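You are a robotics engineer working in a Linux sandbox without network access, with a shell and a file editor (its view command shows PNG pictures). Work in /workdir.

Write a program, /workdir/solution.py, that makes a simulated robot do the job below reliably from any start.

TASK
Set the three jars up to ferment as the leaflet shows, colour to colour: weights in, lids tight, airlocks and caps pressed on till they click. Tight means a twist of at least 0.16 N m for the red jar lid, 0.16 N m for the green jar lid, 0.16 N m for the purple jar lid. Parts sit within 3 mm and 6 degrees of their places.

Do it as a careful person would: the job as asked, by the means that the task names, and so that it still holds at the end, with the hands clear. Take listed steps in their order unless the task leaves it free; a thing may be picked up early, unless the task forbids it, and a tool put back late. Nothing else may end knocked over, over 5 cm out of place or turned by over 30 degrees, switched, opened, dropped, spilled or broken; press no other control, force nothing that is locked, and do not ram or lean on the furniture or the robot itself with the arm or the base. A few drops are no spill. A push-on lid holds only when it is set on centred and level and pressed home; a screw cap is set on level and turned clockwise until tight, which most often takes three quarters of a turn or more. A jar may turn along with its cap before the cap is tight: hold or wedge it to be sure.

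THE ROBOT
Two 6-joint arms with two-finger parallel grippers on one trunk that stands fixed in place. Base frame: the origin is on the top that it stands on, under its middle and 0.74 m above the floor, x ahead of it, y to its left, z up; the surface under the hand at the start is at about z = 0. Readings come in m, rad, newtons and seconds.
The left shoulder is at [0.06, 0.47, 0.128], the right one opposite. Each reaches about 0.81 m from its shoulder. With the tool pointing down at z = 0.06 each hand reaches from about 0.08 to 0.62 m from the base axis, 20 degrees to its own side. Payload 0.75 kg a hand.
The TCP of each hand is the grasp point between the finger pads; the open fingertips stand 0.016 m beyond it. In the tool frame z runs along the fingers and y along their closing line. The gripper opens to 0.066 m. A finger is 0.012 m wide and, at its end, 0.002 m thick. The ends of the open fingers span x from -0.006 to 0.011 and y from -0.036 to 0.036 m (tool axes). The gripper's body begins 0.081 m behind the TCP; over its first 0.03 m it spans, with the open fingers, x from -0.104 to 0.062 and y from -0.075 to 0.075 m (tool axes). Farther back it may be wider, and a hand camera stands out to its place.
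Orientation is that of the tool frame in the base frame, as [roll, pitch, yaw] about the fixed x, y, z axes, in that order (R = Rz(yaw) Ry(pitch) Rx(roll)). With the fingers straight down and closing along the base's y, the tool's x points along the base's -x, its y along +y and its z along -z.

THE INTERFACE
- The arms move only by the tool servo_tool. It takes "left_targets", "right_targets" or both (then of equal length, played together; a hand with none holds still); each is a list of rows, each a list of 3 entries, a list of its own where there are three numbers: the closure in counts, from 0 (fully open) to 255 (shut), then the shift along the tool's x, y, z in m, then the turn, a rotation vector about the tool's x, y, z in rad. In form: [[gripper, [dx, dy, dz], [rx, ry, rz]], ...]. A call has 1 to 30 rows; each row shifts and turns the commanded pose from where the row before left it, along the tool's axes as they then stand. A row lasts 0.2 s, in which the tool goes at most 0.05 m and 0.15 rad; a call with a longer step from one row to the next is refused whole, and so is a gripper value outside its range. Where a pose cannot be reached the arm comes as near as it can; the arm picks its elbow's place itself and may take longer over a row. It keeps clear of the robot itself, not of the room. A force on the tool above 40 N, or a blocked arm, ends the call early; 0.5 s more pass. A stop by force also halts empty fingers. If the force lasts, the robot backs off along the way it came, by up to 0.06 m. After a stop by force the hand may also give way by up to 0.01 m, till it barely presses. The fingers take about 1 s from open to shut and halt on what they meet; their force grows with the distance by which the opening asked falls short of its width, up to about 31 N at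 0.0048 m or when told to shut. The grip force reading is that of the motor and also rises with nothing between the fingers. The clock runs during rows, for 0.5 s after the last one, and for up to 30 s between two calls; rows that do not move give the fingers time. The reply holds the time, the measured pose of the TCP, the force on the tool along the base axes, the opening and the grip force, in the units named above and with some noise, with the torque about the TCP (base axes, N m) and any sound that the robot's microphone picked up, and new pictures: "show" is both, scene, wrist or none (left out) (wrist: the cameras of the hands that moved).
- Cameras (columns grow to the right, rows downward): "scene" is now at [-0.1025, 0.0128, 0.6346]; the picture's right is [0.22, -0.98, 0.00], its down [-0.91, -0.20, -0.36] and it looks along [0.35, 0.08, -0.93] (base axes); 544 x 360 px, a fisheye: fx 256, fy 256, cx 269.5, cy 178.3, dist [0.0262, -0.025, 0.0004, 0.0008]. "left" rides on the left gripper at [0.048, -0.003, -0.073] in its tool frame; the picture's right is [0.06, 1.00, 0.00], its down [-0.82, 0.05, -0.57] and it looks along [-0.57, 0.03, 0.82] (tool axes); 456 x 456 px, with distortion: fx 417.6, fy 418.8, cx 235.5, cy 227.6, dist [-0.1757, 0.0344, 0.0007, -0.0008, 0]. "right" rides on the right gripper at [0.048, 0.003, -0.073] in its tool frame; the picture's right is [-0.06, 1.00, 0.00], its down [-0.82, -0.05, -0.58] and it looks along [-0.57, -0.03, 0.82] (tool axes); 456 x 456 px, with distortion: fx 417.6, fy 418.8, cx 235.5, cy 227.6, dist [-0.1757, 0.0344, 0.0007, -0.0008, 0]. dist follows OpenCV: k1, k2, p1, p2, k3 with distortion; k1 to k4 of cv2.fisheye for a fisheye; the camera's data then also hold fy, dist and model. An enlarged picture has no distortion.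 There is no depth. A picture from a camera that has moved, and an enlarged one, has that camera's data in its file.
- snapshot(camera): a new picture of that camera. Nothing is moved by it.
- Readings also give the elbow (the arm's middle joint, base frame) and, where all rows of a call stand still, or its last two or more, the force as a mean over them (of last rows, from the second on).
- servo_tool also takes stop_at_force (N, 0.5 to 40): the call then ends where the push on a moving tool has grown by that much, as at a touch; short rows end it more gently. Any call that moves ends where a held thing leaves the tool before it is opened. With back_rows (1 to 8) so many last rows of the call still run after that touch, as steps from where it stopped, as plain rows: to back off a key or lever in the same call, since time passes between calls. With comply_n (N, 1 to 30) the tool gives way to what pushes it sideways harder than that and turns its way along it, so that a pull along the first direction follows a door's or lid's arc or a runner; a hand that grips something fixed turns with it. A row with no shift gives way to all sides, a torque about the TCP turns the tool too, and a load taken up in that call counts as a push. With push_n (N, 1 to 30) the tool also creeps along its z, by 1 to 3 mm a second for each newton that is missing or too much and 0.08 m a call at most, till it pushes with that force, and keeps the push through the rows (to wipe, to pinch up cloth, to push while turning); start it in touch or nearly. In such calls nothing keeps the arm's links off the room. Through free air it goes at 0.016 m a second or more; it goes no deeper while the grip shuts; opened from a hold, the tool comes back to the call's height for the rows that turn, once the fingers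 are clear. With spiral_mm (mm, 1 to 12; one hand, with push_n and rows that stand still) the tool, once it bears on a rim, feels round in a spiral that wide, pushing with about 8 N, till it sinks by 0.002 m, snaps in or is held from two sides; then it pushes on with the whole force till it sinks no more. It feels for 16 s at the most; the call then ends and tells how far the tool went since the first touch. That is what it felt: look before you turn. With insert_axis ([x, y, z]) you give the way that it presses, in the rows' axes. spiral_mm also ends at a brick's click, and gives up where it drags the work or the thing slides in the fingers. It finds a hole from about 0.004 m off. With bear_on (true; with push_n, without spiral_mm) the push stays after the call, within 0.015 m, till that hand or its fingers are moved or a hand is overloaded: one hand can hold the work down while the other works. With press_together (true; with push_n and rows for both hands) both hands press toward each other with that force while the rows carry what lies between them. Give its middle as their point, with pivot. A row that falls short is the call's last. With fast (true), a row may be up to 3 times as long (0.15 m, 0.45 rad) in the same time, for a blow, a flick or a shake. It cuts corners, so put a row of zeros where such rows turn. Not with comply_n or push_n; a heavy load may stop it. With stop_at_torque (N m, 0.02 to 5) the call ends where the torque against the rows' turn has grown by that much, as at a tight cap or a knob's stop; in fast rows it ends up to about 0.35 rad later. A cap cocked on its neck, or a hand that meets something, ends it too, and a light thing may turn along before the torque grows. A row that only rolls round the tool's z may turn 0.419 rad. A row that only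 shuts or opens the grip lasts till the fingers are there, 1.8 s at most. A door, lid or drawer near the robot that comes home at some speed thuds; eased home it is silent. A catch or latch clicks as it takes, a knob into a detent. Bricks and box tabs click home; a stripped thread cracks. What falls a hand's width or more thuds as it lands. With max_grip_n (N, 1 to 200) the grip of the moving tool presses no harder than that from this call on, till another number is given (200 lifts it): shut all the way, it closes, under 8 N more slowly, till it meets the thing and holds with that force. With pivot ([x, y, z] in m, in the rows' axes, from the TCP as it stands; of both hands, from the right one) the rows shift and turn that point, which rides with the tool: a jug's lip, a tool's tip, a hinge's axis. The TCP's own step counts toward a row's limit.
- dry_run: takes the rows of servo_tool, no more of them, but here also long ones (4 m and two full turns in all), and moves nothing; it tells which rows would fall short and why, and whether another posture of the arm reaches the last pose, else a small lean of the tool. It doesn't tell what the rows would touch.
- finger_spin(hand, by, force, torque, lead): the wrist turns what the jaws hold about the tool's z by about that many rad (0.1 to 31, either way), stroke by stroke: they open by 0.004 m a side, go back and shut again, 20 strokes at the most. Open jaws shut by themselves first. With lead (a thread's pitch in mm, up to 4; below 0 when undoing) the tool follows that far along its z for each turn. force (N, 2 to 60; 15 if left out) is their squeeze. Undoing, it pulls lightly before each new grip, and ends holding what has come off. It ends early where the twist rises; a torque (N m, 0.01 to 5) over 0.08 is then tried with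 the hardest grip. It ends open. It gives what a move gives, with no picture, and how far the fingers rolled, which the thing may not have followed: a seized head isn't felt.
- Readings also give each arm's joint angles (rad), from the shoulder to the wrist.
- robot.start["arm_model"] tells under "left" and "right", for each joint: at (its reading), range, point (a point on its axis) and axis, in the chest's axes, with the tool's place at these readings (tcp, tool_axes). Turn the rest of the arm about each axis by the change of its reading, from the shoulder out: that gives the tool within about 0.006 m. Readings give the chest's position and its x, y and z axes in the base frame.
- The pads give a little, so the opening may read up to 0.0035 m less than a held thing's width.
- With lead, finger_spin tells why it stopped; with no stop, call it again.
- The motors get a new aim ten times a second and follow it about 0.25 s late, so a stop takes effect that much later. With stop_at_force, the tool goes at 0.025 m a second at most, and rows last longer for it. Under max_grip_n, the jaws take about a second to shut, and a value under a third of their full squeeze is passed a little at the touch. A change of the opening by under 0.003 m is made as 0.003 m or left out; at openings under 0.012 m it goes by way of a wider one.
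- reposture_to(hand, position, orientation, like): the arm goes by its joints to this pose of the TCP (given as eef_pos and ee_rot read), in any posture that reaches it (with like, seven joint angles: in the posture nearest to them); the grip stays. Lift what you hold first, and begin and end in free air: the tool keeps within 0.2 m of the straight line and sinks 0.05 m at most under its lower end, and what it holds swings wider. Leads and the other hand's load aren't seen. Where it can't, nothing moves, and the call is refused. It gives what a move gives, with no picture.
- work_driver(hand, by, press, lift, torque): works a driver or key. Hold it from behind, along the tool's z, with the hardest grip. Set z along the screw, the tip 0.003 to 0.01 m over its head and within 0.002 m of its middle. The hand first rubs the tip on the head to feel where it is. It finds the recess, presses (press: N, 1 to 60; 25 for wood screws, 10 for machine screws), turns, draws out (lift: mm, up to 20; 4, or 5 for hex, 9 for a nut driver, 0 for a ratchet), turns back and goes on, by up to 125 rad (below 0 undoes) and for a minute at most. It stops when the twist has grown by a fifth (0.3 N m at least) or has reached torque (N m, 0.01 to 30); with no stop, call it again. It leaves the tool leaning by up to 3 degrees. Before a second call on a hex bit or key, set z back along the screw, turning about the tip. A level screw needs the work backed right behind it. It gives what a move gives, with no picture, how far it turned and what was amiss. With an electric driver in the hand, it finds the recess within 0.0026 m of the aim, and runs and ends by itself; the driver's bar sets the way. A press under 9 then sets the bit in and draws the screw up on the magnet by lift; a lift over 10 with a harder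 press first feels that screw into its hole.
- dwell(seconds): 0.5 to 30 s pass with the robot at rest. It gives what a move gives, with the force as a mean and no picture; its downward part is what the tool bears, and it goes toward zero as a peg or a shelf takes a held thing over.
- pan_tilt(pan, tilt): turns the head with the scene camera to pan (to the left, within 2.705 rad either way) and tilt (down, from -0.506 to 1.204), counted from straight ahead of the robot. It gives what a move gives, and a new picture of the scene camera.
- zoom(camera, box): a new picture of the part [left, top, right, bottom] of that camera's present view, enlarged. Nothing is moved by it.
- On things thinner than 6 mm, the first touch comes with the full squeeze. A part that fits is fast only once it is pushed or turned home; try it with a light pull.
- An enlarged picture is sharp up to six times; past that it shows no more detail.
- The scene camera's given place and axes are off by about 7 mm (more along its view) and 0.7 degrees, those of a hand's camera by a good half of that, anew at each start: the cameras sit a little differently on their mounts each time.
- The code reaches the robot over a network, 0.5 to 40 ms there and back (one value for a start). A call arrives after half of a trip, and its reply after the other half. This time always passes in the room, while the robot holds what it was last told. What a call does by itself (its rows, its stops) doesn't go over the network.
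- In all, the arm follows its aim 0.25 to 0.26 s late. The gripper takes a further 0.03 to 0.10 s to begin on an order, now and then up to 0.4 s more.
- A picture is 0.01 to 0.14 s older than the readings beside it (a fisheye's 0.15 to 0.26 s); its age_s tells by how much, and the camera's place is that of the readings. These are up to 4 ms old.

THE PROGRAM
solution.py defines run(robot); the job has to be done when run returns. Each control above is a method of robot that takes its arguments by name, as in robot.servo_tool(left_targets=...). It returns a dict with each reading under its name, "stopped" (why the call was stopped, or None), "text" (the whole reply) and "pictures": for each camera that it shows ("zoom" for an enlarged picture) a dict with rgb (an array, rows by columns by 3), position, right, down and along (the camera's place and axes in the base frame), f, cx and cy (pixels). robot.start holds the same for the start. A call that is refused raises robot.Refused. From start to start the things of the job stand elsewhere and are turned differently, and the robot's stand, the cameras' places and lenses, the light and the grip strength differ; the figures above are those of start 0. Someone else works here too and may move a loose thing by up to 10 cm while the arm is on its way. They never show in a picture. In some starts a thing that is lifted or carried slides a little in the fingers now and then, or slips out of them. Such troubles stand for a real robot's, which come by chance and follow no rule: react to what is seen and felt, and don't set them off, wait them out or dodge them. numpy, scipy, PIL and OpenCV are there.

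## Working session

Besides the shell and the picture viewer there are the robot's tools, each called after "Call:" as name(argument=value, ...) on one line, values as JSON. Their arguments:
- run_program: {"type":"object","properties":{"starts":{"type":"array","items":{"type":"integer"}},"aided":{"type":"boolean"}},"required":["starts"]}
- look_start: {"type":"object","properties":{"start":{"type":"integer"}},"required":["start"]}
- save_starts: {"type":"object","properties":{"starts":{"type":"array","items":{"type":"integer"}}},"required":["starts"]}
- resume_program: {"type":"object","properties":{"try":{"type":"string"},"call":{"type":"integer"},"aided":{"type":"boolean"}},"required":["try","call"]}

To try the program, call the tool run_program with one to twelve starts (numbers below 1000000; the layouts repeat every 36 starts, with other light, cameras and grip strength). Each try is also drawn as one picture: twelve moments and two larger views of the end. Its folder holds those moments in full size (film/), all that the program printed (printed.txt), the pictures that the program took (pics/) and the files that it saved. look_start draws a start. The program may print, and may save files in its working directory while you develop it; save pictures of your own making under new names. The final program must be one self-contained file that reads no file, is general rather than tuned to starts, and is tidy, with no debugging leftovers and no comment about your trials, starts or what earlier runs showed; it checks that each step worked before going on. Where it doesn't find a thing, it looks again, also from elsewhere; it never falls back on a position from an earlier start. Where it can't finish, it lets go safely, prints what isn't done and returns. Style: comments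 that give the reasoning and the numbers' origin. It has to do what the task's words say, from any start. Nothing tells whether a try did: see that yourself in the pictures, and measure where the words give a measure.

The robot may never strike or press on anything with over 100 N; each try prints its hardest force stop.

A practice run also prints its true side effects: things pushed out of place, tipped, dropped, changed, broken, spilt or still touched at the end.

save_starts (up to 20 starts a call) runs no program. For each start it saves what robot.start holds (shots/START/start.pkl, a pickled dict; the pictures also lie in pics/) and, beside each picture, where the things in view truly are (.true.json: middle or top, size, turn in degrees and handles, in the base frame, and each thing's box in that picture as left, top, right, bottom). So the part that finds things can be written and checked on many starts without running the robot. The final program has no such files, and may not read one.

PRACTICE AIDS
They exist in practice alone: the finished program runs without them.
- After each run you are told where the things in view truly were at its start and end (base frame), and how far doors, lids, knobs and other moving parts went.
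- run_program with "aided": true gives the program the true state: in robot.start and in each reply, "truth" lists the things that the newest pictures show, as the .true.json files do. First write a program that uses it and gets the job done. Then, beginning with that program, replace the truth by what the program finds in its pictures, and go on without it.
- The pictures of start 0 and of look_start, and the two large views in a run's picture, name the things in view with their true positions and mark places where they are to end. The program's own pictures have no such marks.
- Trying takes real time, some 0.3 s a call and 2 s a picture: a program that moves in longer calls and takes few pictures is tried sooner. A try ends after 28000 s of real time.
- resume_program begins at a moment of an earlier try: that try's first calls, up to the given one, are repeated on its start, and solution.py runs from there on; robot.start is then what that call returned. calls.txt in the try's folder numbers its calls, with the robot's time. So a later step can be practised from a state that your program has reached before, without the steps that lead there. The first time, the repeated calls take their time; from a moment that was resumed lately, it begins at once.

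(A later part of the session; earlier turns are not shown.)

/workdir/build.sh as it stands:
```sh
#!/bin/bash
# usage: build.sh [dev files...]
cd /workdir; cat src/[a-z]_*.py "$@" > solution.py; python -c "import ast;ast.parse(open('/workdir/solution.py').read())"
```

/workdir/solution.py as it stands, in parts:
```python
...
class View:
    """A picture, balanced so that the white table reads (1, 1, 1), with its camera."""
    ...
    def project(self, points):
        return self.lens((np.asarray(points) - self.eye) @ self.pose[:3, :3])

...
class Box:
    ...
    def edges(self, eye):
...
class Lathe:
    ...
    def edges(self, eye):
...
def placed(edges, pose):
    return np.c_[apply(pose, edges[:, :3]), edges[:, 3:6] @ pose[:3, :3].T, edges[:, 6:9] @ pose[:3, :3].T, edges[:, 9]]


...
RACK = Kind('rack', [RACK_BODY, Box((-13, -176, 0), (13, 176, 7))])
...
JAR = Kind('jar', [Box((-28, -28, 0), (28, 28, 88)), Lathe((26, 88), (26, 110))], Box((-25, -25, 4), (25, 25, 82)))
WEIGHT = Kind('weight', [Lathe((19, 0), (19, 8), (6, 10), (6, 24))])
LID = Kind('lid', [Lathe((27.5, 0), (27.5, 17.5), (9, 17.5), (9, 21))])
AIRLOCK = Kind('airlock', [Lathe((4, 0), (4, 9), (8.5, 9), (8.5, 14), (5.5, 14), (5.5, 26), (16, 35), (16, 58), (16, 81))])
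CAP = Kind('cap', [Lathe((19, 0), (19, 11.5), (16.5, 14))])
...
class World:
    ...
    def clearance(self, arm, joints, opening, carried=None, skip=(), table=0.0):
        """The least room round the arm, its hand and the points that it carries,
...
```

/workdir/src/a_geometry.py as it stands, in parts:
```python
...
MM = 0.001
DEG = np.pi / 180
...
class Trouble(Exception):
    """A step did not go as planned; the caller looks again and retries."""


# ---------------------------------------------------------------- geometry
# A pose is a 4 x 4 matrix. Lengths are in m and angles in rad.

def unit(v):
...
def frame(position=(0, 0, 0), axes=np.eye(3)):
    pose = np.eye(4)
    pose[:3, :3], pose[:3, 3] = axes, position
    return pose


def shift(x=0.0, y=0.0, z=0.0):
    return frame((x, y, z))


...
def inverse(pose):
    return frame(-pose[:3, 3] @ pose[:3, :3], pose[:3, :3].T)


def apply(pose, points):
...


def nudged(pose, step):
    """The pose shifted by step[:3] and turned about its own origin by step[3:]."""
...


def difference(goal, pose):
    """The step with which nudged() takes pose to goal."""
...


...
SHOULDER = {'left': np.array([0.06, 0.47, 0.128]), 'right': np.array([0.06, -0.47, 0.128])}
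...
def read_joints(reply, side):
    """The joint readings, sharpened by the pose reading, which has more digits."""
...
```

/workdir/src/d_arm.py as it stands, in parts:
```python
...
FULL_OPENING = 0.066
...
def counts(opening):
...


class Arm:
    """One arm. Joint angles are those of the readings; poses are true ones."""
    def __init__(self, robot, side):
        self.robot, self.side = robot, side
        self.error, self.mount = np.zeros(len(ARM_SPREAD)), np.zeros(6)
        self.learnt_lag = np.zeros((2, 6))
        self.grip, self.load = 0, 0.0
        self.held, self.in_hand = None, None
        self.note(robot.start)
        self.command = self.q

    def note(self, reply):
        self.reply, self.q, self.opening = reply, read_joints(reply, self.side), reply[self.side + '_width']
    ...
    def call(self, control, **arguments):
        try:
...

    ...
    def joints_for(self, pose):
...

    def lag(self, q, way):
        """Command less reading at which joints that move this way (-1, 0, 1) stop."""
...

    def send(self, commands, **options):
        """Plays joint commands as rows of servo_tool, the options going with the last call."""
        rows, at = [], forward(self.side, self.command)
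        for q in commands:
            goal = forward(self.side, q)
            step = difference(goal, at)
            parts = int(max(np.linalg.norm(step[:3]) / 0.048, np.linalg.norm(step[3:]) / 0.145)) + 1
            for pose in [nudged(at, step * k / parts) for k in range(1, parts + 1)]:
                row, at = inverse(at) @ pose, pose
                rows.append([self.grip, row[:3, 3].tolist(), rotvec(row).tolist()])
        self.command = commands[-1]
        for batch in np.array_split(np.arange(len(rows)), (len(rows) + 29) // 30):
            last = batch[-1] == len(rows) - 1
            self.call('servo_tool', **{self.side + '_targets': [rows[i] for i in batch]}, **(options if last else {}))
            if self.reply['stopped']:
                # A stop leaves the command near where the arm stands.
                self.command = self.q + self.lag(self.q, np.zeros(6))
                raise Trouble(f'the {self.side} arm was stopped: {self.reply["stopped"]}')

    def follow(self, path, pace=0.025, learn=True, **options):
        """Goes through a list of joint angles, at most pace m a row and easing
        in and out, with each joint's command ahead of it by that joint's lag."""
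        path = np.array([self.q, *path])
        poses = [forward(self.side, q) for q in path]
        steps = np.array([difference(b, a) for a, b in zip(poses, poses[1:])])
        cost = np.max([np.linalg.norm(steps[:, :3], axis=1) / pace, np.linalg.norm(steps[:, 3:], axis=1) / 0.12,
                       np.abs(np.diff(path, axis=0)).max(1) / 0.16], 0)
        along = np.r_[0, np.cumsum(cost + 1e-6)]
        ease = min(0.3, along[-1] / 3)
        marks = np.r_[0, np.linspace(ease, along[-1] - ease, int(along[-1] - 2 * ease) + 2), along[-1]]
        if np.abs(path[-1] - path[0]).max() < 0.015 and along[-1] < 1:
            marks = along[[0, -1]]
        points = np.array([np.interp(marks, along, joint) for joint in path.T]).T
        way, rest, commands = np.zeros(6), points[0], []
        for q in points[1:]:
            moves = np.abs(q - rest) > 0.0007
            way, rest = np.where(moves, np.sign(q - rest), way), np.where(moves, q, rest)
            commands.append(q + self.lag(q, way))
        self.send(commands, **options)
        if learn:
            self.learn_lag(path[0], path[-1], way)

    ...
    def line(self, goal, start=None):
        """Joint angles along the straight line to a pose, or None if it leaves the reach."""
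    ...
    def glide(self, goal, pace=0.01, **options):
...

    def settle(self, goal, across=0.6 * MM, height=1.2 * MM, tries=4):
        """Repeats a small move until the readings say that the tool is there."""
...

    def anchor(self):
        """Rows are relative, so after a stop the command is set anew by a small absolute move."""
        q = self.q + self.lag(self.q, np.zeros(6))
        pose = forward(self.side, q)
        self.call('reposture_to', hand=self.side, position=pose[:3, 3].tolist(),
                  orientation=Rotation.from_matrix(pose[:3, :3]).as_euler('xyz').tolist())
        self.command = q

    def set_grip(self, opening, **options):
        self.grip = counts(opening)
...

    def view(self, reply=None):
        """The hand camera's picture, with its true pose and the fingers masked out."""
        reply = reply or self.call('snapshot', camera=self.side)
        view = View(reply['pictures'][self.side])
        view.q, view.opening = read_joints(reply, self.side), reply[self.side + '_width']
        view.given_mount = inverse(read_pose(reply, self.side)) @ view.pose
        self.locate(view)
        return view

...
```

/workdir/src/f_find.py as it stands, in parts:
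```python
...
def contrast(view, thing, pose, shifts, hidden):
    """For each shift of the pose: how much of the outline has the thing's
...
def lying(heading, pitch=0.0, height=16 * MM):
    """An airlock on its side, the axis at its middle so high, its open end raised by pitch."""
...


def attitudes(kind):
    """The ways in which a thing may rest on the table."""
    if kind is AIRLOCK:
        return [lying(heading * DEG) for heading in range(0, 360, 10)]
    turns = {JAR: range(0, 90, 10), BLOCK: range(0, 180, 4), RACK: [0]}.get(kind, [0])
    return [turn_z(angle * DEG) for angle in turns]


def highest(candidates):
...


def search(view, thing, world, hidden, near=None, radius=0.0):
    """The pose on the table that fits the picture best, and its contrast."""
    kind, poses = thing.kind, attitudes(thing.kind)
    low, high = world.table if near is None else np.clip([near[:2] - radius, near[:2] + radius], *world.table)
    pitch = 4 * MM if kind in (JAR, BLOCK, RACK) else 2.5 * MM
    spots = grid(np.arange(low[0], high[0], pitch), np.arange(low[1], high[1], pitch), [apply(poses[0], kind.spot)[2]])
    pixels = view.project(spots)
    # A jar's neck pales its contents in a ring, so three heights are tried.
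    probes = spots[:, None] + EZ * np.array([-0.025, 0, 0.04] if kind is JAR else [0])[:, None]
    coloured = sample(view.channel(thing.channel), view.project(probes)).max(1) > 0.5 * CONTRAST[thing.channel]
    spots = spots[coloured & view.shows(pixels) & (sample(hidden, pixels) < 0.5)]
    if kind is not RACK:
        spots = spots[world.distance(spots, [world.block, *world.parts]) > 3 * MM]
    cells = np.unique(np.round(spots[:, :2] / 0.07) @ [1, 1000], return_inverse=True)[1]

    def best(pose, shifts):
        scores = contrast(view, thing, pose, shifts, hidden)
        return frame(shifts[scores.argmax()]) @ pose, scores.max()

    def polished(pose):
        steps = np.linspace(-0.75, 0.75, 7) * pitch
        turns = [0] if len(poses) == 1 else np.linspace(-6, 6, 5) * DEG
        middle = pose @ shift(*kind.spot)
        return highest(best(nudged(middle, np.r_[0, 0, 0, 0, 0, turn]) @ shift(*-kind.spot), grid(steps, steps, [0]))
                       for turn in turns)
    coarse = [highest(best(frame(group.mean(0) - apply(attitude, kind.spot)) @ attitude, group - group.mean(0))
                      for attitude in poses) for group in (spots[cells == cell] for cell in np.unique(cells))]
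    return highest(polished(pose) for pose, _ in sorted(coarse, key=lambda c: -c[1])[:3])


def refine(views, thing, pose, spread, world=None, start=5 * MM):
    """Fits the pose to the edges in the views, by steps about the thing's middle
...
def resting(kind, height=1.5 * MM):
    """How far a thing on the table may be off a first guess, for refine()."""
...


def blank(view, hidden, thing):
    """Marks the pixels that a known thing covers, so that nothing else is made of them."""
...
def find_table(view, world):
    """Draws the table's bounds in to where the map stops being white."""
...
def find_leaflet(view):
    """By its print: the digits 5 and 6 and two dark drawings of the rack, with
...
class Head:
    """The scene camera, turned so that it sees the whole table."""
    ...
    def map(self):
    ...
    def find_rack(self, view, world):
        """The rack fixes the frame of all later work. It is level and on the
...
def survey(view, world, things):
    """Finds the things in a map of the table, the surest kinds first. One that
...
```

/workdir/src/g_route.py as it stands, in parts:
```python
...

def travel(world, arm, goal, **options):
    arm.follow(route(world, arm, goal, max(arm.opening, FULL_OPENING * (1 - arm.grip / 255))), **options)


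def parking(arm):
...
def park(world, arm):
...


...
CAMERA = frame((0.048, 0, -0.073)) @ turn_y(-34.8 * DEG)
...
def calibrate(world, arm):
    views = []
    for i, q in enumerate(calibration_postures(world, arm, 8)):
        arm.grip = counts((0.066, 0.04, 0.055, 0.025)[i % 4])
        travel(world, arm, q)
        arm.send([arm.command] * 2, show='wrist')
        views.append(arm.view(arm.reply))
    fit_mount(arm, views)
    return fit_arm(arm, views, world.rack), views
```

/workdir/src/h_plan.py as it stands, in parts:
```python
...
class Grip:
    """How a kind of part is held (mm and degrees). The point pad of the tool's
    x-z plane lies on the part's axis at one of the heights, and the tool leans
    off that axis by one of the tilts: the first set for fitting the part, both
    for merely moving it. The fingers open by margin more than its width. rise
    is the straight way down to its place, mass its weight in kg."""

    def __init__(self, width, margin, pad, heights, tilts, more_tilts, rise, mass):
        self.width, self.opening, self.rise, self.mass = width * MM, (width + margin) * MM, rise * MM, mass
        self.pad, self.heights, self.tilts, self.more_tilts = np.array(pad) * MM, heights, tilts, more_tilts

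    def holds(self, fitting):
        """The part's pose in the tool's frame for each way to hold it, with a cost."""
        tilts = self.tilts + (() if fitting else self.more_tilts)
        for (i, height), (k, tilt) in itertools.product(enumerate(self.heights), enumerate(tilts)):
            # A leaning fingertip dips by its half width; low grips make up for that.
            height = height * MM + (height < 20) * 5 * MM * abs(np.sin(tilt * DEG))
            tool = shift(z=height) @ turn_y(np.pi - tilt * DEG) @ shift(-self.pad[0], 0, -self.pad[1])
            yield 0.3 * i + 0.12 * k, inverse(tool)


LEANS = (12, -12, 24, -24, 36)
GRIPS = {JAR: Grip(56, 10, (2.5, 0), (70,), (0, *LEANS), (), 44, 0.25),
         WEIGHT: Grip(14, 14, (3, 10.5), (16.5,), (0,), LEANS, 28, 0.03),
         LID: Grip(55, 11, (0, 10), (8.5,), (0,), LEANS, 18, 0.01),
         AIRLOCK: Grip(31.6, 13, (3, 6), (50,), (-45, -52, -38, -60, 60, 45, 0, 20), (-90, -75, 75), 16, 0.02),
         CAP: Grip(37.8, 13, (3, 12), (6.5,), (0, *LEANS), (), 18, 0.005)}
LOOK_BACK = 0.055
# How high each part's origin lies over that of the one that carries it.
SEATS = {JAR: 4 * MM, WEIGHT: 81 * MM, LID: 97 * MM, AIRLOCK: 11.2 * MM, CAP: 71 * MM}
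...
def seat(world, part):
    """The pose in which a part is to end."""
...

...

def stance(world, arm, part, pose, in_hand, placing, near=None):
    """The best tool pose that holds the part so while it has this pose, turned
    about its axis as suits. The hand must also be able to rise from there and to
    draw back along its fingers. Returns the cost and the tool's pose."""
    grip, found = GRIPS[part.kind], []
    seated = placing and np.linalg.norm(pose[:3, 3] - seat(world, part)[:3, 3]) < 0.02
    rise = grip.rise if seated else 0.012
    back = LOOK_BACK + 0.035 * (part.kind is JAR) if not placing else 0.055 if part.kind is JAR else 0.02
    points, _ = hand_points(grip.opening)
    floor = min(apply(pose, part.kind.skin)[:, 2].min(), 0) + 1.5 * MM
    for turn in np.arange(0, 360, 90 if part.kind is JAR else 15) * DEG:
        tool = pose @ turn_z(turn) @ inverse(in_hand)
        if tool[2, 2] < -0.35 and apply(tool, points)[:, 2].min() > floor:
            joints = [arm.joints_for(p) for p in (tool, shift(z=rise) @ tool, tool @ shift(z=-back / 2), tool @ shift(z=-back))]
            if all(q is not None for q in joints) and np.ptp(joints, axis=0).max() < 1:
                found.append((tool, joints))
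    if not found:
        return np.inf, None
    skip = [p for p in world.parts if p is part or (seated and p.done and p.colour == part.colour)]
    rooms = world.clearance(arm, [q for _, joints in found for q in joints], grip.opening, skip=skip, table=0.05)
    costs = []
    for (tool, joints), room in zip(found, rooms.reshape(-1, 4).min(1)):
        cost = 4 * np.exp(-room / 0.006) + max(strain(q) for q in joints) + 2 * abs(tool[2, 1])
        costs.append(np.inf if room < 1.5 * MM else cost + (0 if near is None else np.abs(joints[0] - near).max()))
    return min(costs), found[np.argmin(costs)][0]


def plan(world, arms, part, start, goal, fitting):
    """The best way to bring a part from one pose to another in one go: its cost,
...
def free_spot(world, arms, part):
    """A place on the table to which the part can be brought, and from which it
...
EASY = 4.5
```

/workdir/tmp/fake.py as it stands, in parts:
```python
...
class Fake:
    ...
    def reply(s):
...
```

```bash
cd /workdir
python - <<'E'
p='/workdir/src/d_arm.py'; s=open(p).read()
s=s.replace("""        self.command = self.q

    def note""","""        self.command, self.anchored = self.q, False

    def note""")
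s=s.replace("""            if self.reply['stopped']:
                # A stop leaves the command near where the arm stands.
                self.command = self.q + self.lag(self.q, np.zeros(6))
                raise Trouble(f'the {self.side} arm was stopped: {self.reply["stopped"]}')
""","""            if self.reply['stopped'] or 'push_n' in options:
                self.lose_command()
            if self.reply['stopped']:
                raise Stopped(f'the {self.side} arm was stopped: {self.reply["stopped"]}')

    def lose_command(self):
        \"\"\"A stop, or a call that feels its own way, leaves the command near where the arm stands.\"\"\"
        self.command, self.anchored = self.q + self.lag(self.q, np.zeros(6)), False
""")
s=s.replace("        if learn:\n","        if learn and self.anchored:\n")
s=s.replace("""        self.command = q

    def set_grip""","""        self.command, self.anchored = q, True

    def set_grip""")
open(p,'w').write(s)
p='/workdir/src/a_geometry.py'; s=open(p).read()
s=s.replace('''retries."""
''','''retries."""


class Stopped(Trouble):
    """A move ended early, on a force or because the part left the fingers."""
''')
open(p,'w').write(s)
p='/workdir/src/g_route.py'; s=open(p).read()
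s=s.replace("""def travel(world, arm, goal, **options):
""","""def travel(world, arm, goal, **options):
    if not arm.anchored:
        arm.anchor()
""")
open(p,'w').write(s)
p='/workdir/src/f_find.py'; s=open(p).read()
s=s.replace("def search(view, thing, world, hidden, near=None, radius=0.0):","def search(view, thing, world, hidden, near=None, radius=0.0, lean=(0, 16)):")
s=s.replace("kind, poses = thing.kind, attitudes(thing.kind)","kind, poses = thing.kind, attitudes(thing.kind, lean)")
s=s.replace("def attitudes(kind):","def attitudes(kind, lean):").replace("lying(heading * DEG) for","lying(heading * DEG, lean[0] * DEG, lean[1] * MM) for")
open(p,'w').write(s)
E
cat > src/i_hands.py <<'E'


# ------------------------------------------------------ picking and placing

# An airlock lies flat, across a cap, or with one end up on something: pitch in
# degrees and height of its middle in mm.
AIRLOCK_LEANS = ((0, 16), (0, 30), (-15, 25), (19, 19))


def fitness(views, part, pose):
    return np.mean([contrast(view, part, pose, np.zeros((1, 3)), view.hidden)[0] for view in views])


def sight(world, views, part):
    """The part's pose by the hand's camera: near where it should be, or else as
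    far off as someone may have moved it."""
    view, kind = views[-1], part.kind
    hidden = view.hidden.copy()
    for other in world.parts:
        if other is not part and other.pose is not None and other.channel == part.channel and kind is WEIGHT:
            blank(view, hidden, other)
    spread = resting(kind, 3 * MM)
    if kind is AIRLOCK:
        spread[2:5] = 6 * MM, 6 * DEG, 6 * DEG
    for radius in (0.025, 0.13):
        starts = [search(view, part, world, hidden, apply(part.pose, kind.spot), radius, lean)[0]
                  for lean in AIRLOCK_LEANS[:4 if kind is AIRLOCK else 1]]
        fits = [refine(views, part, start, spread, world, 3 * MM) for start in starts + [part.pose] if start is not None]
        pose, score = highest((pose, min(fitness(views, part, pose), 0.25 + share)) for pose, share in fits)
        if score > 0.55:
            return pose
    raise Lost(f'the {part} is not where it was')


def grounded(kind, pose):
    """A part that is seen a little above or below the table lies on it: the rest is the arm's error."""
    gap = apply(pose, kind.skin)[:, 2].min()
    return shift(z=-gap) @ pose if gap < 6 * MM else pose


def approach(world, arm, part, in_hand):
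    """Brings the open hand in front of the part, looking until it is lined up. Returns the tool's pose for the grip."""
    grip, kind = GRIPS[part.kind], part.kind
    back = shift(z=-(LOOK_BACK + 0.035 * (kind is JAR)))
    tool = stance(world, arm, part, part.pose, in_hand, False)[1]
    arm.grip = 0
    for _ in range(3):
        views = []
        for aside in ((0.035, -0.035, 0) if kind is AIRLOCK else (0,)):
            q = arm.joints_for(tool @ back @ shift(0, aside, -abs(aside) / 2))
            if not aside or (not views and q is not None and world.clearance(arm, [q], FULL_OPENING)[0] > 0.008):
                travel(world, arm, q)
                views.append(arm.view())
        seen = sight(world, views, part)
        part.pose = grounded(kind, seen)
        tool = stance(world, arm, part, part.pose, in_hand, False, arm.q)[1]
        if tool is None:
            raise Trouble(f'the {part} needs another grip')
        miss = difference(tool @ back, arm.pose())
        if np.linalg.norm(miss[:3]) < 0.02 and np.linalg.norm(miss[3:]) < 20 * DEG:
            return seen @ inverse(part.pose) @ tool
    raise Trouble(f'the {part} seems to be somewhere else at each look')


def check_hold(arm):
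    """Sees how the part really sits between the fingers."""
    part, grip = arm.held, GRIPS[arm.held.kind]
    view = arm.view()
    if not -5 * MM < arm.opening - grip.width < 2.5 * MM:
        raise Lost(f'the {part} is not in the fingers')
    view.pose = view.mount
    spread = np.array([3 * MM, 0.3 * MM, 2 * MM, 0.5 * DEG, 4 * DEG, 0.5 * DEG])
    starts = [nudged(arm.in_hand, np.array([x * MM, 0, z * MM, 0, 0, 0])) for x, z in ((0, 0), (4, 0), (-4, 0), (0, 4))]
    pose, share = highest(refine([view], part, start, spread, start=3 * MM) for start in starts)
    arm.seen = (view, pose, share)
    if share > 0.4:
        arm.in_hand = pose
    return share


def pick(world, arm, part, in_hand):
    grip = GRIPS[part.kind]
    tool = approach(world, arm, part, in_hand)
    arm.grip = counts(grip.opening)
    short = tool @ shift(z=-(0.05 if part.kind is JAR else 0.022))
    arm.glide(short)
    arm.settle(short, 1 * MM, 2 * MM)
    arm.glide(tool, 0.006)
    arm.settle(tool, 0.8 * MM, 1 * MM, 2)
    arm.set_grip(0)
    arm.held, arm.in_hand, arm.load = part, inverse(arm.pose()) @ tool @ in_hand, grip.mass
    # The fingers centre the part and square it.
    arm.in_hand = frame(arm.in_hand[:3, 3] * [1, 0, 1], in_hand[:3, :3])
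    part.pose = None
    arm.glide(shift(z=0.012) @ tool, 0.006)
    check_hold(arm)


def let_go(arm, pose, opening=None):
    """Opens the fingers and draws back along them."""
    part = arm.held
    arm.set_grip(opening or GRIPS[part.kind].opening)
    part.pose, arm.held, arm.load = pose, None, 0.0
    start = arm.pose()
    for back in np.array([1, 0.7, 0.4]) * (0.06 if part.kind is JAR else 0.028):
        path = arm.line(start @ shift(z=-back))
        if path is not None:
            return arm.follow(path, 0.008)


def hover(world, arm, goal, rise):
    """Carries the part to that far over its goal. Returns the part's pose at the goal, turned as it is held."""
    part = arm.held
    tool = stance(world, arm, part, goal, arm.in_hand, True)[1]
    if tool is None:
        raise Trouble(f'the {part} cannot be placed as it is held')
    goal = tool @ arm.in_hand
    travel(world, arm, arm.joints_for(shift(z=rise) @ tool), pace=0.018 if part.kind is JAR else 0.025)
    check_hold(arm)
    arm.settle(shift(z=rise) @ goal @ inverse(arm.in_hand))
    return goal


def put_down(world, arm, pose):
    goal = hover(world, arm, pose, 0.012)
    arm.glide(shift(z=-1.5 * MM) @ goal @ inverse(arm.in_hand), 0.003, learn=False)
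    let_go(arm, goal)
E
python - <<'E'
p='/workdir/src/a_geometry.py'; s=open(p).read()
s=s.replace('''fingers."""
''','''fingers."""


class Lost(Trouble):
    """A part is not where it was thought to be."""
''')
open(p,'w').write(s)
E
cat > src/k_job.py <<'E'


# ----------------------------------------------------------------- the job

class Job:
    def __init__(self, robot):
        self.robot, self.world = robot, World()
        self.arms = [Arm(robot, side) for side in SHOULDER]

    def use(self, arm=None):
        """Only one arm is ever over the table."""
        for other in self.arms:
            if other is not arm:
                park(self.world, other)

    def look_over(self, view=None):
        world = self.world
        self.use()
        loose = [part for part in world.parts if not part.done]
        survey(view or self.head.map(), world, [world.block, *loose])
        # The weights are alike: each jar gets the one that lies most to its side.
        weights = [part for part in loose if part.kind is WEIGHT and part.pose is not None]
        for part, pose in zip(weights, sorted((part.pose for part in weights), key=lambda p: -p[1, 3])):
            part.pose = pose

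    def prepare(self):
        world = self.world
        self.use()
        self.head = Head(self.robot)
        view = self.head.map()
        self.head.find_rack(view, world)
        find_table(view, world)
        world.leaflet.pose, _ = find_leaflet(view)
        self.look_over(view)
        for arm in self.arms:
            self.use(arm)
            calibrate(world, arm)

    def move_aside(self, part):
        world = self.world
        spot = free_spot(world, self.arms, part)
        _, arm, in_hand = plan(world, self.arms, part, part.pose, spot, False)
        self.use(arm)
        pick(world, arm, part, in_hand)
        put_down(world, arm, spot)

    def fetch(self, part):
        """Returns the arm that then holds the part in a way in which it can be fitted."""
        world = self.world
        cost, arm, in_hand = plan(world, self.arms, part, part.pose, seat(world, part), True)
        if cost > EASY:
            self.move_aside(part)
            cost, arm, in_hand = plan(world, self.arms, part, part.pose, seat(world, part), True)
        self.use(arm)
        pick(world, arm, part, in_hand)
        return arm

    def turn_order(self, kind):
        """The pockets far from the parts first, so that nothing has to pass over a finished one."""
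        parts = [part for part in self.world.parts if part.kind is kind]
        return parts[::-1] if kind in (JAR, WEIGHT) else parts
E
cat > tmp/dev_job.py <<'E'


import pickle,time,os,traceback
np.set_printoptions(precision=1,suppress=True,linewidth=200)
class Spy:
    """counts calls, keeps the newest truth"""
    def __init__(s,robot,n=0):
        s.r=robot; s.n=n; s.start=robot.start; s.Refused=robot.Refused; s.truth={}; s.last=robot.start; s.keep(robot.start)
    def keep(s,r):
        s.last=r
        s.now=r.get('truth') or []
        for t in s.now: s.truth[t['name']]=t
    def __getattr__(s,k):
        if k.startswith('__'): raise AttributeError(k)
        def f(**a):
            s.n+=1
            r=getattr(s.r,k)(**a); s.keep(r); return r
        return f
NAMES={(JAR,'red'):'jar of peppers',(JAR,'green'):'jar of pickles',(JAR,'purple'):'jar of beets'}
def tname(p): return NAMES.get((p.kind,p.colour)) or {WEIGHT:'glass weight',LID:p.colour+' jar lid',AIRLOCK:p.colour+' airlock',CAP:p.colour+' airlock cap'}[p.kind]
def true_of(robot,p,near=None):
    c=[t for t in robot.now if t['name']==tname(p)]
    if not c: return None
    t=min(c,key=lambda t:0 if near is None else np.linalg.norm(np.array(t['centre'])-near))
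    return np.array(t['centre'])*1000,t['yaw'],t['tilt']
def pack(v): return v.__dict__|{'channels':{},'rgb':v.rgb.astype(np.float16),'hidden':v.hidden.astype(np.uint8)}
def save_state(job,tag):
    w=job.world
    st=dict(n=job.robot.n,things=[(t.pose,t.done) for t in w.fixed+w.parts],table=w.table,head=(job.head.correction,pack(job.head.wide)),
      arms=[{k:(w.parts.index(v) if k=='held' and v else v) for k,v in a.__dict__.items() if k not in('robot','reply','seen')} for a in job.arms])
    pickle.dump(st,open(f'state_{job.robot.n}.pkl','wb')); print(f'== {tag} call {job.robot.n} t={job.robot.last.get("clock")}')
def load_state(robot,fn):
    st=pickle.load(open(fn,'rb')); job=Job(Spy(robot,st['n'])); w=job.world
    for t,(p,d) in zip(w.fixed+w.parts,st['things']): t.pose,t.done=p,d
    w.table=st['table']; job.head=Head.__new__(Head); job.head.robot=job.robot; job.head.correction=st['head'][0]
    v=View.__new__(View); v.__dict__.update(st['head'][1]); job.head.wide=v
    for a,d in zip(job.arms,st['arms']):
        a.__dict__.update(d); a.held=None if d['held'] is None else w.parts[d['held']]
    return job
def find_state(robot):
    """the saved state whose arm readings match this moment"""
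    import glob
    if not robot.start.get('clock'): return None
    for fn in sorted(glob.glob('/workdir/runs/*/state_*.pkl'),reverse=True):
        st=pickle.load(open(fn,'rb'))
        if all(np.abs(d['q']-read_joints(robot.start,d['side'])).max()<4e-4 for d in st['arms']): print('resume',fn); return fn
    raise SystemExit('no state')
SHOTS=[]
def shot(tag,view,sets=()):
    im=np.clip(view.rgb*200,0,255).astype(np.uint8)[...,::-1].copy()
    for kind,pose,col in sets:
        for p in view.project(placed(kind.edges(apply(inverse(pose),view.eye)),pose)[:,:3]):
            if np.all(np.abs(p)<5000): cv2.circle(im,tuple(np.round(p*4).astype(int)),3,col,-1,cv2.LINE_AA,2)
    cv2.putText(im,tag,(3,14),0,0.5,(255,0,0)); cv2.imwrite('s%03d.png'%len(SHOTS),im)
    pickle.dump((tag,pack(view),[(k.name,p) for k,p,_ in sets]),open('s%03d.pkl'%len(SHOTS),'wb')); SHOTS.append(tag)
_ch=check_hold
def check_hold(arm):
    before=arm.in_hand; r=_ch(arm); v,pose,share=arm.seen; d=difference(pose,before)
    print('  hold',arm.held,'w=%.1f'%(arm.opening/MM),'share %.2f'%share,d[:3]/MM,d[3:]/DEG); shot(f'hold {arm.held}',v,[(arm.held.kind,pose,(0,0,255))]); return r
_si=sight
def sight(world,views,part):
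    try: pose=_si(world,views,part)
    except Trouble: shot(f'LOST {part}',views[-1],[(part.kind,part.pose,(0,0,255))]); raise
    print('  sight',part,(apply(pose,part.kind.middle)-part.middle)/MM); shot(f'sight {part}',views[-1],[(part.kind,pose,(0,0,255))]); return pose
def state(a,tag,goal=None):
    r=a.reply; s=a.side; o='' if goal is None else 'off %s %s'%(difference(a.pose()@a.in_hand,goal)[:3]/MM,difference(a.pose()@a.in_hand,goal)[3:]/DEG)
    snd=[l for l in r['text'].splitlines() if 'sound' in l.lower() or 'click' in l.lower()]
    print('  ',tag,o,'F',np.array(r[s+'_contact_force']),'w %.1f'%(r[s+'_width']/MM),r['stopped'] or '',snd or '')
E
cat > tmp/exp2.py <<'E'
def run(robot):
    fn=find_state(robot)
    if fn: job=load_state(robot,fn)
    else:
        job=Job(Spy(robot)); job.prepare()
    w=job.world; R=job.robot; print('rack',w.rack.pose[:3,3]/MM)
    for kind in (JAR,WEIGHT):
      for p in job.turn_order(kind):
        if p.done: continue
        save_state(job,str(p))
        a=job.fetch(p); g=GRIPS[kind]
        goal=hover(w,a,seat(w,p),g.rise); state(a,a.side+' hover',goal)
        v=a.view(); print('   true',true_of(R,p,goal[:3,3]),(a.pose()@a.in_hand)[:3,3]/MM); shot('hover',v,[(RACK,w.rack.pose,(0,255,0))])
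        for h in ((0.03,0.022,0.008,0,-0.004) if kind is JAR else (0.018,0.012,0.005)):
            a.glide(shift(z=h)@goal@inverse(a.in_hand),0.004,learn=False); state(a,'h%d'%(h/MM),goal)
        v=a.view(); shot('down',v,[(RACK,w.rack.pose,(0,255,0))])
        let_go(a,goal,None if kind is JAR else 0.019); p.done=True
        v=a.view(); shot('after',v,[(kind,goal,(0,0,255))]); print('   true',true_of(R,p,goal[:3,3]))
    save_state(job,'end')
E
./build.sh tmp/dev_job.py tmp/exp2.py; wc -l solution.py
```

```text
1540 solution.py
```

Call:
run_program(starts=[14,23], aided=true)

```text
start 14: the program crashed; ended at 117 s after 51 calls; force stops 0; side effects: none; picture: runs/014_start14/film.png
truly, at the start (base frame, m): jar of peppers middle [0.171, 0.065, 0.055], turned -3.0 degrees; glass weight middle [0.428, 0.072, 0.012], turned 10.0 degrees; jar of pickles middle [0.552, 0.387, 0.055], turned -95.0 degrees; glass weight middle [0.418, 0.26, 0.012], turned -151.0 degrees; jar of beets middle [0.313, 0.256, 0.055], turned 143.0 degrees; glass weight middle [0.177, 0.322, 0.012], turned -168.0 degrees; red jar lid middle [0.157, -0.324, 0.011], turned 60.0 degrees; red airlock middle [0.276, -0.468, 0.016], turned -132.0 degrees; red airlock cap middle [0.25, 0.047, 0.007], turned 94.0 degrees; green jar lid middle [0.216, -0.113, 0.011], turned -167.0 degrees; green airlock middle [0.448, -0.181, 0.016], turned 141.0 degrees; green airlock cap middle [0.296, -0.211, 0.007], turned -105.0 degrees; purple jar lid middle [0.32, -0.321, 0.011], turned -77.0 degrees; purple airlock middle [0.498, -0.304, 0.016], turned -14.0 degrees; purple airlock cap middle [0.235, -0.247, 0.007], turned 81.0 degrees; leaflet middle [0.632, 0.106,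 0.133], turned -82.0 degrees
truly, at the end (base frame, m): jar of peppers middle [0.171, 0.065, 0.055], turned -3.0 degrees; glass weight middle [0.428, 0.072, 0.012], turned 10.0 degrees; jar of pickles middle [0.552, 0.387, 0.055], turned -95.0 degrees; glass weight middle [0.418, 0.26, 0.012], turned -151.0 degrees; jar of beets middle [0.313, 0.256, 0.055], turned 143.0 degrees; glass weight middle [0.177, 0.322, 0.012], turned -168.0 degrees; red jar lid middle [0.157, -0.324, 0.011], turned 60.0 degrees; red airlock middle [0.276, -0.468, 0.016], turned -132.0 degrees; red airlock cap middle [0.25, 0.047, 0.007], turned 94.0 degrees; green jar lid middle [0.216, -0.113, 0.011], turned -167.0 degrees; green airlock middle [0.448, -0.181, 0.016], turned 141.0 degrees; green airlock cap middle [0.296, -0.211, 0.007], turned -105.0 degrees; purple jar lid middle [0.32, -0.321, 0.011], turned -77.0 degrees; purple airlock middle [0.498, -0.304, 0.016], turned -14.0 degrees; purple airlock cap middle [0.235, -0.247, 0.007], turned 81.0 degrees; leaflet middle [0.632, 0.106, 0.133], turned -82.0 degrees
rack [340.9  -0.5   0. ]
== purple jar call 48 t=106.2
Traceback (most recent call last):
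  File "solution.py", line 1532, in run
    a=job.fetch(p); g=GRIPS[kind]
  File "solution.py", line 1447, in fetch
    pick(world, arm, part, in_hand)
    ~~~~^^^^^^^^^^^^^^^^^^^^^^^^^^^
  File "solution.py", line 1348, in pick
    tool = approach(world, arm, part, in_hand)
  File "solution.py", line 1318, in approach
    views.append(arm.view())
                 ~~~~~~~~^^
  File "solution.py", line 558, in view
    reply = reply or self.call('snapshot', camera=self.side)
                     ~~~~~~~~~^^^^^^^^^^^^^^^^^^^^^^^^^^^^^^
  File "solution.py", line 445, in call
    return self.note(getattr(self.robot, control)(**arguments))
           ~~~~~~~~~^^^^^^^^^^^^^^^^^^^^^^^^^^^^^^^^^^^^^^^^^^^
  File "solution.py", line 440, in note
    self.reply, self.q, self.opening = reply, read_joints(reply, self.side), reply[self.side + '_width']
                                              ~~~~~~~~~~~^^^^^^^^^^^^^^^^^^
  File "solution.py", line 166, in read_joints
    q = np.array(reply[side + '_joint angles'])[[0, 1, 3, 4, 5, 6]]
                 ~~~~~^^^^^^^^^^^^^^^^^^^^^^^^
KeyError: 'left_joint angles'

start 23: the program crashed; ended at 116 s after 51 calls; force stops 0; side effects: none; picture: runs/014_start23/film.png
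truly, at the start (base frame, m): jar of peppers middle [0.31, 0.321, 0.055], turned 82.0 degrees; glass weight middle [0.421, 0.358, 0.012], turned -142.0 degrees; jar of pickles middle [0.196, 0.201, 0.055], turned 7.0 degrees; glass weight middle [0.414, 0.145, 0.012], turned -160.0 degrees; jar of beets middle [0.199, 0.022, 0.055], turned 116.0 degrees; glass weight middle [0.331, 0.144, 0.012], turned -74.0 degrees; red jar lid middle [0.225, -0.197, 0.011], turned 133.0 degrees; red airlock middle [0.163, -0.246, 0.016], turned 114.0 degrees; red airlock cap middle [0.31, -0.311, 0.007], turned 45.0 degrees; green jar lid middle [0.19, -0.104, 0.011], turned -8.0 degrees; green airlock middle [0.2, -0.491, 0.016], turned -112.0 degrees; green airlock cap middle [0.304, -0.468, 0.007], turned -63.0 degrees; purple jar lid middle [0.431, -0.144, 0.011], turned -177.0 degrees; purple airlock middle [0.273, -0.566, 0.016], turned -108.0 degrees; purple airlock cap middle [0.51, -0.415, 0.007], turned -165.0 degrees; leaflet middle [0.616, -0.132, 0.133], turned -79.0 degrees
truly, at the end (base frame, m): jar of peppers middle [0.31, 0.321, 0.055], turned 82.0 degrees; glass weight middle [0.421, 0.358, 0.012], turned -142.0 degrees; jar of pickles middle [0.196, 0.201, 0.055], turned 7.0 degrees; glass weight middle [0.414, 0.145, 0.012], turned -160.0 degrees; jar of beets middle [0.199, 0.022, 0.055], turned 116.0 degrees; glass weight middle [0.331, 0.144, 0.012], turned -74.0 degrees; red jar lid middle [0.225, -0.197, 0.011], turned 133.0 degrees; red airlock middle [0.163, -0.246, 0.016], turned 114.0 degrees; red airlock cap middle [0.31, -0.311, 0.007], turned 45.0 degrees; green jar lid middle [0.19, -0.104, 0.011], turned -8.0 degrees; green airlock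 middle [0.2, -0.491, 0.016], turned -112.0 degrees; green airlock cap middle [0.304, -0.468, 0.007], turned -63.0 degrees; purple jar lid middle [0.431, -0.144, 0.011], turned -177.0 degrees; purple airlock middle [0.273, -0.566, 0.016], turned -108.0 degrees; purple airlock cap middle [0.51, -0.415, 0.007], turned -165.0 degrees; leaflet middle [0.616, -0.132, 0.133], turned -79.0 degrees
rack [341.  -97.8   0. ]
== purple jar call 49 t=110.6
Traceback (most recent call last):
  File "solution.py", line 1532, in run
    a=job.fetch(p); g=GRIPS[kind]
  File "solution.py", line 1447, in fetch
    pick(world, arm, part, in_hand)
    ~~~~^^^^^^^^^^^^^^^^^^^^^^^^^^^
  File "solution.py", line 1348, in pick
    tool = approach(world, arm, part, in_hand)
  File "solution.py", line 1318, in approach
    views.append(arm.view())
                 ~~~~~~~~^^
  File "solution.py", line 558, in view
    reply = reply or self.call('snapshot', camera=self.side)
                     ~~~~~~~~~^^^^^^^^^^^^^^^^^^^^^^^^^^^^^^
  File "solution.py", line 445, in call
    return self.note(getattr(self.robot, control)(**arguments))
           ~~~~~~~~~^^^^^^^^^^^^^^^^^^^^^^^^^^^^^^^^^^^^^^^^^^^
  File "solution.py", line 440, in note
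    self.reply, self.q, self.opening = reply, read_joints(reply, self.side), reply[self.side + '_width']
                                              ~~~~~~~~~~~^^^^^^^^^^^^^^^^^^
  File "solution.py", line 166, in read_joints
    q = np.array(reply[side + '_joint angles'])[[0, 1, 3, 4, 5, 6]]
                 ~~~~~^^^^^^^^^^^^^^^^^^^^^^^^
KeyError: 'right_joint angles'
```

```bash
cd /workdir && python - <<'E'
p='/workdir/src/d_arm.py'; s=open(p).read()
s=s.replace('''    def view(self, reply=None):
        """The hand camera's picture, with its true pose and the fingers masked out."""
        reply = reply or self.call('snapshot', camera=self.side)
''','''    def view(self):
        """The hand camera's picture, with its true pose and the fingers masked out.
        It comes after a row at rest, since a picture is older than its readings."""
        self.send([self.command], show='wrist')
        reply = self.reply
''')
open(p,'w').write(s)
p='/workdir/src/g_route.py'; s=open(p).read()
s=s.replace("""        arm.send([arm.command] * 2, show='wrist')
        views.append(arm.view(arm.reply))
""","""        views.append(arm.view())
""")
open(p,'w').write(s)
E
./build.sh tmp/dev_job.py tmp/exp2.py; sed -n 44,52p runs/014_start14/calls.txt | cut -c1-150
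```

```text
44 97.9 s servo_tool
45 101.0 s servo_tool
46 102.0 s servo_tool
47 105.3 s servo_tool
48 106.2 s servo_tool
49 112.7 s servo_tool
50 117.0 s servo_tool
51 117.0 s snapshot
```

Call:
resume_program(try="014_start14", call=48, aided=true)

```text
start 14: the program crashed; ended at 106 s after 0 calls; force stops 0; side effects: none; picture: runs/015_start14/film.png
truly, at the start (base frame, m): jar of peppers middle [0.171, 0.065, 0.055], turned -3.0 degrees; glass weight middle [0.428, 0.072, 0.012], turned 10.0 degrees; jar of pickles middle [0.552, 0.387, 0.055], turned -95.0 degrees; glass weight middle [0.418, 0.26, 0.012], turned -151.0 degrees; jar of beets middle [0.313, 0.256, 0.055], turned 143.0 degrees; glass weight middle [0.177, 0.322, 0.012], turned -168.0 degrees; red jar lid middle [0.157, -0.324, 0.011], turned 60.0 degrees; red airlock middle [0.276, -0.468, 0.016], turned -132.0 degrees; red airlock cap middle [0.25, 0.047, 0.007], turned 94.0 degrees; green jar lid middle [0.216, -0.113, 0.011], turned -167.0 degrees; green airlock middle [0.448, -0.181, 0.016], turned 141.0 degrees; green airlock cap middle [0.296, -0.211, 0.007], turned -105.0 degrees; purple jar lid middle [0.32, -0.321, 0.011], turned -77.0 degrees; purple airlock middle [0.498, -0.304, 0.016], turned -14.0 degrees; purple airlock cap middle [0.235, -0.247, 0.007], turned 81.0 degrees; leaflet middle [0.632, 0.106, 0.133], turned -82.0 degrees
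truly, at the end (base frame, m): jar of peppers middle [0.171, 0.065, 0.055], turned -3.0 degrees; glass weight middle [0.428, 0.072, 0.012], turned 10.0 degrees; jar of pickles middle [0.552, 0.387, 0.055], turned -95.0 degrees; glass weight middle [0.418, 0.26, 0.012], turned -151.0 degrees; jar of beets middle [0.313, 0.256, 0.055], turned 143.0 degrees; glass weight middle [0.177, 0.322, 0.012], turned -168.0 degrees; red jar lid middle [0.157, -0.324, 0.011], turned 60.0 degrees; red airlock middle [0.276, -0.468, 0.016], turned -132.0 degrees; red airlock cap middle [0.25, 0.047, 0.007], turned 94.0 degrees; green jar lid middle [0.216, -0.113, 0.011], turned -167.0 degrees; green airlock middle [0.448, -0.181, 0.016], turned 141.0 degrees; green airlock cap middle [0.296, -0.211, 0.007], turned -105.0 degrees; purple jar lid middle [0.32, -0.321, 0.011], turned -77.0 degrees; purple airlock middle [0.498, -0.304, 0.016], turned -14.0 degrees; purple airlock cap middle [0.235, -0.247, 0.007], turned 81.0 degrees; airlock block middle [0.42, -0.325, 0.011], turned -90.0 degrees
no state
```

```bash
cd /workdir && ls runs/014_start14 runs/015_start14; python - <<'E'
p='/workdir/tmp/dev_job.py'; s=open(p).read()
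s=s.replace("""    for fn in sorted(glob.glob('/workdir/runs/*/state_*.pkl'),reverse=True):
        st=pickle.load(open(fn,'rb'))
        if all(np.abs(d['q']-read_joints(robot.start,d['side'])).max()<4e-4 for d in st['arms']): print('resume',fn); return fn
    raise SystemExit('no state')""","""    c=[(min(np.abs(d['q']-read_joints(robot.start,d['side'])).max() for d in st['arms'])+0.01*max(np.abs(d['q']-read_joints(robot.start,d['side'])).max() for d in st['arms']),fn) for fn in sorted(glob.glob('/workdir/runs/*/state_*.pkl'))[-400:] for st in [pickle.load(open(fn,'rb'))]]
    print('resume',len(c),min(c,default=None),os.getcwd())
    if not c or min(c)[0]>3e-3: raise SystemExit('no state')
    return min(c)[1]""")
s=s.replace("head=(job.head.correction,pack(job.head.wide))","head=(job.head.correction,pack(job.head.wide)|{'rgb':None,'hidden':None})")
open(p,'w').write(s)
E
./build.sh tmp/dev_job.py tmp/exp2.py
```

```text
runs/014_start14:
calls.txt
film
film.png
pics
printed.txt
solution.py
state_48.pkl

runs/015_start14:
calls.txt
film
film.png
pics
printed.txt
solution.py
```

Call:
resume_program(try="014_start14", call=48, aided=true)

```text
start 14: the program crashed; ended at 117 s after 3 calls; force stops 0; side effects: none; picture: runs/016_start14/film.png
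truly, at the start (base frame, m): jar of peppers middle [0.171, 0.065, 0.055], turned -3.0 degrees; glass weight middle [0.428, 0.072, 0.012], turned 10.0 degrees; jar of pickles middle [0.552, 0.387, 0.055], turned -95.0 degrees; glass weight middle [0.418, 0.26, 0.012], turned -151.0 degrees; jar of beets middle [0.313, 0.256, 0.055], turned 143.0 degrees; glass weight middle [0.177, 0.322, 0.012], turned -168.0 degrees; red jar lid middle [0.157, -0.324, 0.011], turned 60.0 degrees; red airlock middle [0.276, -0.468, 0.016], turned -132.0 degrees; red airlock cap middle [0.25, 0.047, 0.007], turned 94.0 degrees; green jar lid middle [0.216, -0.113, 0.011], turned -167.0 degrees; green airlock middle [0.448, -0.181, 0.016], turned 141.0 degrees; green airlock cap middle [0.296, -0.211, 0.007], turned -105.0 degrees; purple jar lid middle [0.32, -0.321, 0.011], turned -77.0 degrees; purple airlock middle [0.498, -0.304, 0.016], turned -14.0 degrees; purple airlock cap middle [0.235, -0.247, 0.007], turned 81.0 degrees; leaflet middle [0.632, 0.106, 0.133], turned -82.0 degrees
truly, at the end (base frame, m): jar of peppers middle [0.171, 0.065, 0.055], turned -3.0 degrees; glass weight middle [0.428, 0.072, 0.012], turned 10.0 degrees; jar of pickles middle [0.552, 0.387, 0.055], turned -95.0 degrees; glass weight middle [0.418, 0.26, 0.012], turned -151.0 degrees; jar of beets middle [0.313, 0.256, 0.055], turned 143.0 degrees; glass weight middle [0.177, 0.322, 0.012], turned -168.0 degrees; red jar lid middle [0.157, -0.324, 0.011], turned 60.0 degrees; red airlock middle [0.276, -0.468, 0.016], turned -132.0 degrees; red airlock cap middle [0.25, 0.047, 0.007], turned 94.0 degrees; green jar lid middle [0.216, -0.113, 0.011], turned -167.0 degrees; green airlock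 middle [0.448, -0.181, 0.016], turned 141.0 degrees; green airlock cap middle [0.296, -0.211, 0.007], turned -105.0 degrees; purple jar lid middle [0.32, -0.321, 0.011], turned -77.0 degrees; purple airlock middle [0.498, -0.304, 0.016], turned -14.0 degrees; purple airlock cap middle [0.235, -0.247, 0.007], turned 81.0 degrees; leaflet middle [0.632, 0.106, 0.133], turned -82.0 degrees
resume 2 (np.float64(0.0006854737424108648), '/workdir/runs/014_start14/state_48.pkl') /workdir/runs/016_start14
rack [340.9  -0.5   0. ]
== purple jar call 48 t=106.2
Traceback (most recent call last):
  File "solution.py", line 1533, in run
    a=job.fetch(p); g=GRIPS[kind]
  File "solution.py", line 1448, in fetch
    pick(world, arm, part, in_hand)
    ~~~~^^^^^^^^^^^^^^^^^^^^^^^^^^^
  File "solution.py", line 1349, in pick
    tool = approach(world, arm, part, in_hand)
  File "solution.py", line 1320, in approach
    seen = sight(world, views, part)
  File "solution.py", line 1516, in sight
    try: pose=_si(world,views,part)
              ~~~^^^^^^^^^^^^^^^^^^
  File "solution.py", line 1298, in sight
    raise Lost(f'the {part} is not where it was')
<run_path>.Lost: the purple jar is not where it was
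```

```bash
cd /workdir && cat > tmp/sh.py <<'E'
# montage of a run's sNNN.png: sh.py run first last [cols] [w]
import sys,glob,cv2,numpy as np
fs=sorted(glob.glob(glob.glob(f'/workdir/runs/{sys.argv[1]}*')[0]+'/s[0-9]*.png'))
sel=sys.argv[2]
fs=[fs[int(i)] for i in sel.split(',')] if ',' in sel else fs[int(sel.split(':')[0] or 0):int(sel.split(':')[1] or 999)]
cols=int(sys.argv[3]) if len(sys.argv)>3 else 4; w=int(sys.argv[4]) if len(sys.argv)>4 else 400
ims=[cv2.resize(cv2.imread(f),(w,w),interpolation=cv2.INTER_AREA if w<456 else cv2.INTER_CUBIC) for f in fs]
cols=min(cols,len(ims))
while len(ims)%cols: ims.append(ims[0]*0)
cv2.imwrite('/workdir/tmp/g.png',np.vstack([np.hstack(ims[r:r+cols]) for r in range(0,len(ims),cols)]))
E
python tmp/sh.py 016 0:
```

```text
(no output)
```

View /workdir/tmp/g.png

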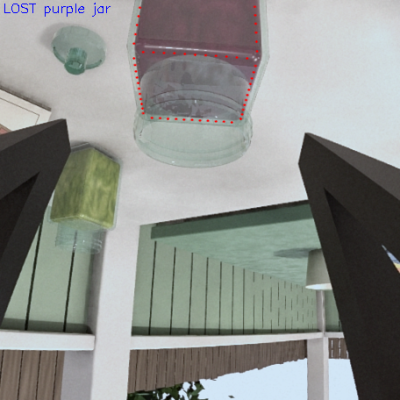

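```bash
cd /workdir && python - <<'E'
p='/workdir/src/h_plan.py'; s=open(p).read()
s=s.replace("""def stance(world""",'''def look_offset(kind, in_hand):
    """From the gripping pose back to one where the camera has the whole part in
    view: it sees from 6 to 64 degrees off the fingers' direction."""
    back = 0.09 if kind is JAR else 0.055
    x, _, z = apply(in_hand, kind.middle) - CAMERA[:3, 3]
    return shift(max(x + (z + back) * np.tan(24 * DEG), 0), 0, -back)


def stance(world''')
s=s.replace("LOOK_BACK = 0.055\n","")
s=s.replace("""    back = LOOK_BACK + 0.035 * (part.kind is JAR) if not placing else 0.055 if part.kind is JAR else 0.02
""","""    back = shift(z=-grip.back)
    last = shift(z=-grip.back / 2) if placing else look_offset(part.kind, in_hand)
""")
s=s.replace("tool @ shift(z=-back / 2), tool @ shift(z=-back))]","tool @ back, tool @ last)]")
s=s.replace("""    is the straight way down to its place, mass its weight in kg.""","""    is the straight way down to its place, back the way on which the fingers
    clear it, mass its weight in kg.""")
s=s.replace("more_tilts, rise, mass):","more_tilts, rise, back, mass):").replace("""        self.width, self.opening, self.rise, self.mass = width * MM, (width + margin) * MM, rise * MM, mass
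""","""        self.width, self.opening, self.rise, self.back = np.array([width, width + margin, rise, back]) * MM
        self.mass = mass
""")
s=s.replace("(), 44, 0.25)","(), 44, 60, 0.25)").replace("LEANS, 28, 0.03)","LEANS, 28, 24, 0.03)").replace("LEANS, 18, 0.01)","LEANS, 18, 22, 0.01)").replace("75), 16, 0.02)","75), 16, 40, 0.02)").replace("(), 18, 0.005)","(), 18, 20, 0.005)")
open(p,'w').write(s)
p='/workdir/src/i_hands.py'; s=open(p).read()
s=s.replace("""    grip, kind = GRIPS[part.kind], part.kind
    back = shift(z=-(LOOK_BACK + 0.035 * (kind is JAR)))
""","""    kind, back = part.kind, look_offset(part.kind, in_hand)
""")
s=s.replace("""    arm.grip = counts(grip.opening)
    short = tool @ shift(z=-(0.05 if part.kind is JAR else 0.022))
""","""    arm.grip = counts(grip.opening)
    short = tool @ shift(z=-grip.back)
""")
s=s.replace("np.array([1, 0.7, 0.4]) * (0.06 if part.kind is JAR else 0.028)","np.array([1.2, 1, 0.7, 0.4]) * GRIPS[part.kind].back")
open(p,'w').write(s)
p='/workdir/tmp/dev_job.py'; s=open(p).read()
s+='''
def run(robot):
    try: experiment(robot)
    except Exception as e: print('CRASH',repr(e),' < '.join(f'{f.name}:{f.lineno}' for f in traceback.extract_tb(e.__traceback__)[::-1][:6]))
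'''
open(p,'w').write(s)
E
sed -i 's/^def run(robot)/def experiment(robot)/' tmp/exp2.py; ./build.sh tmp/dev_job.py tmp/exp2.py
```

```text
(no output)
```

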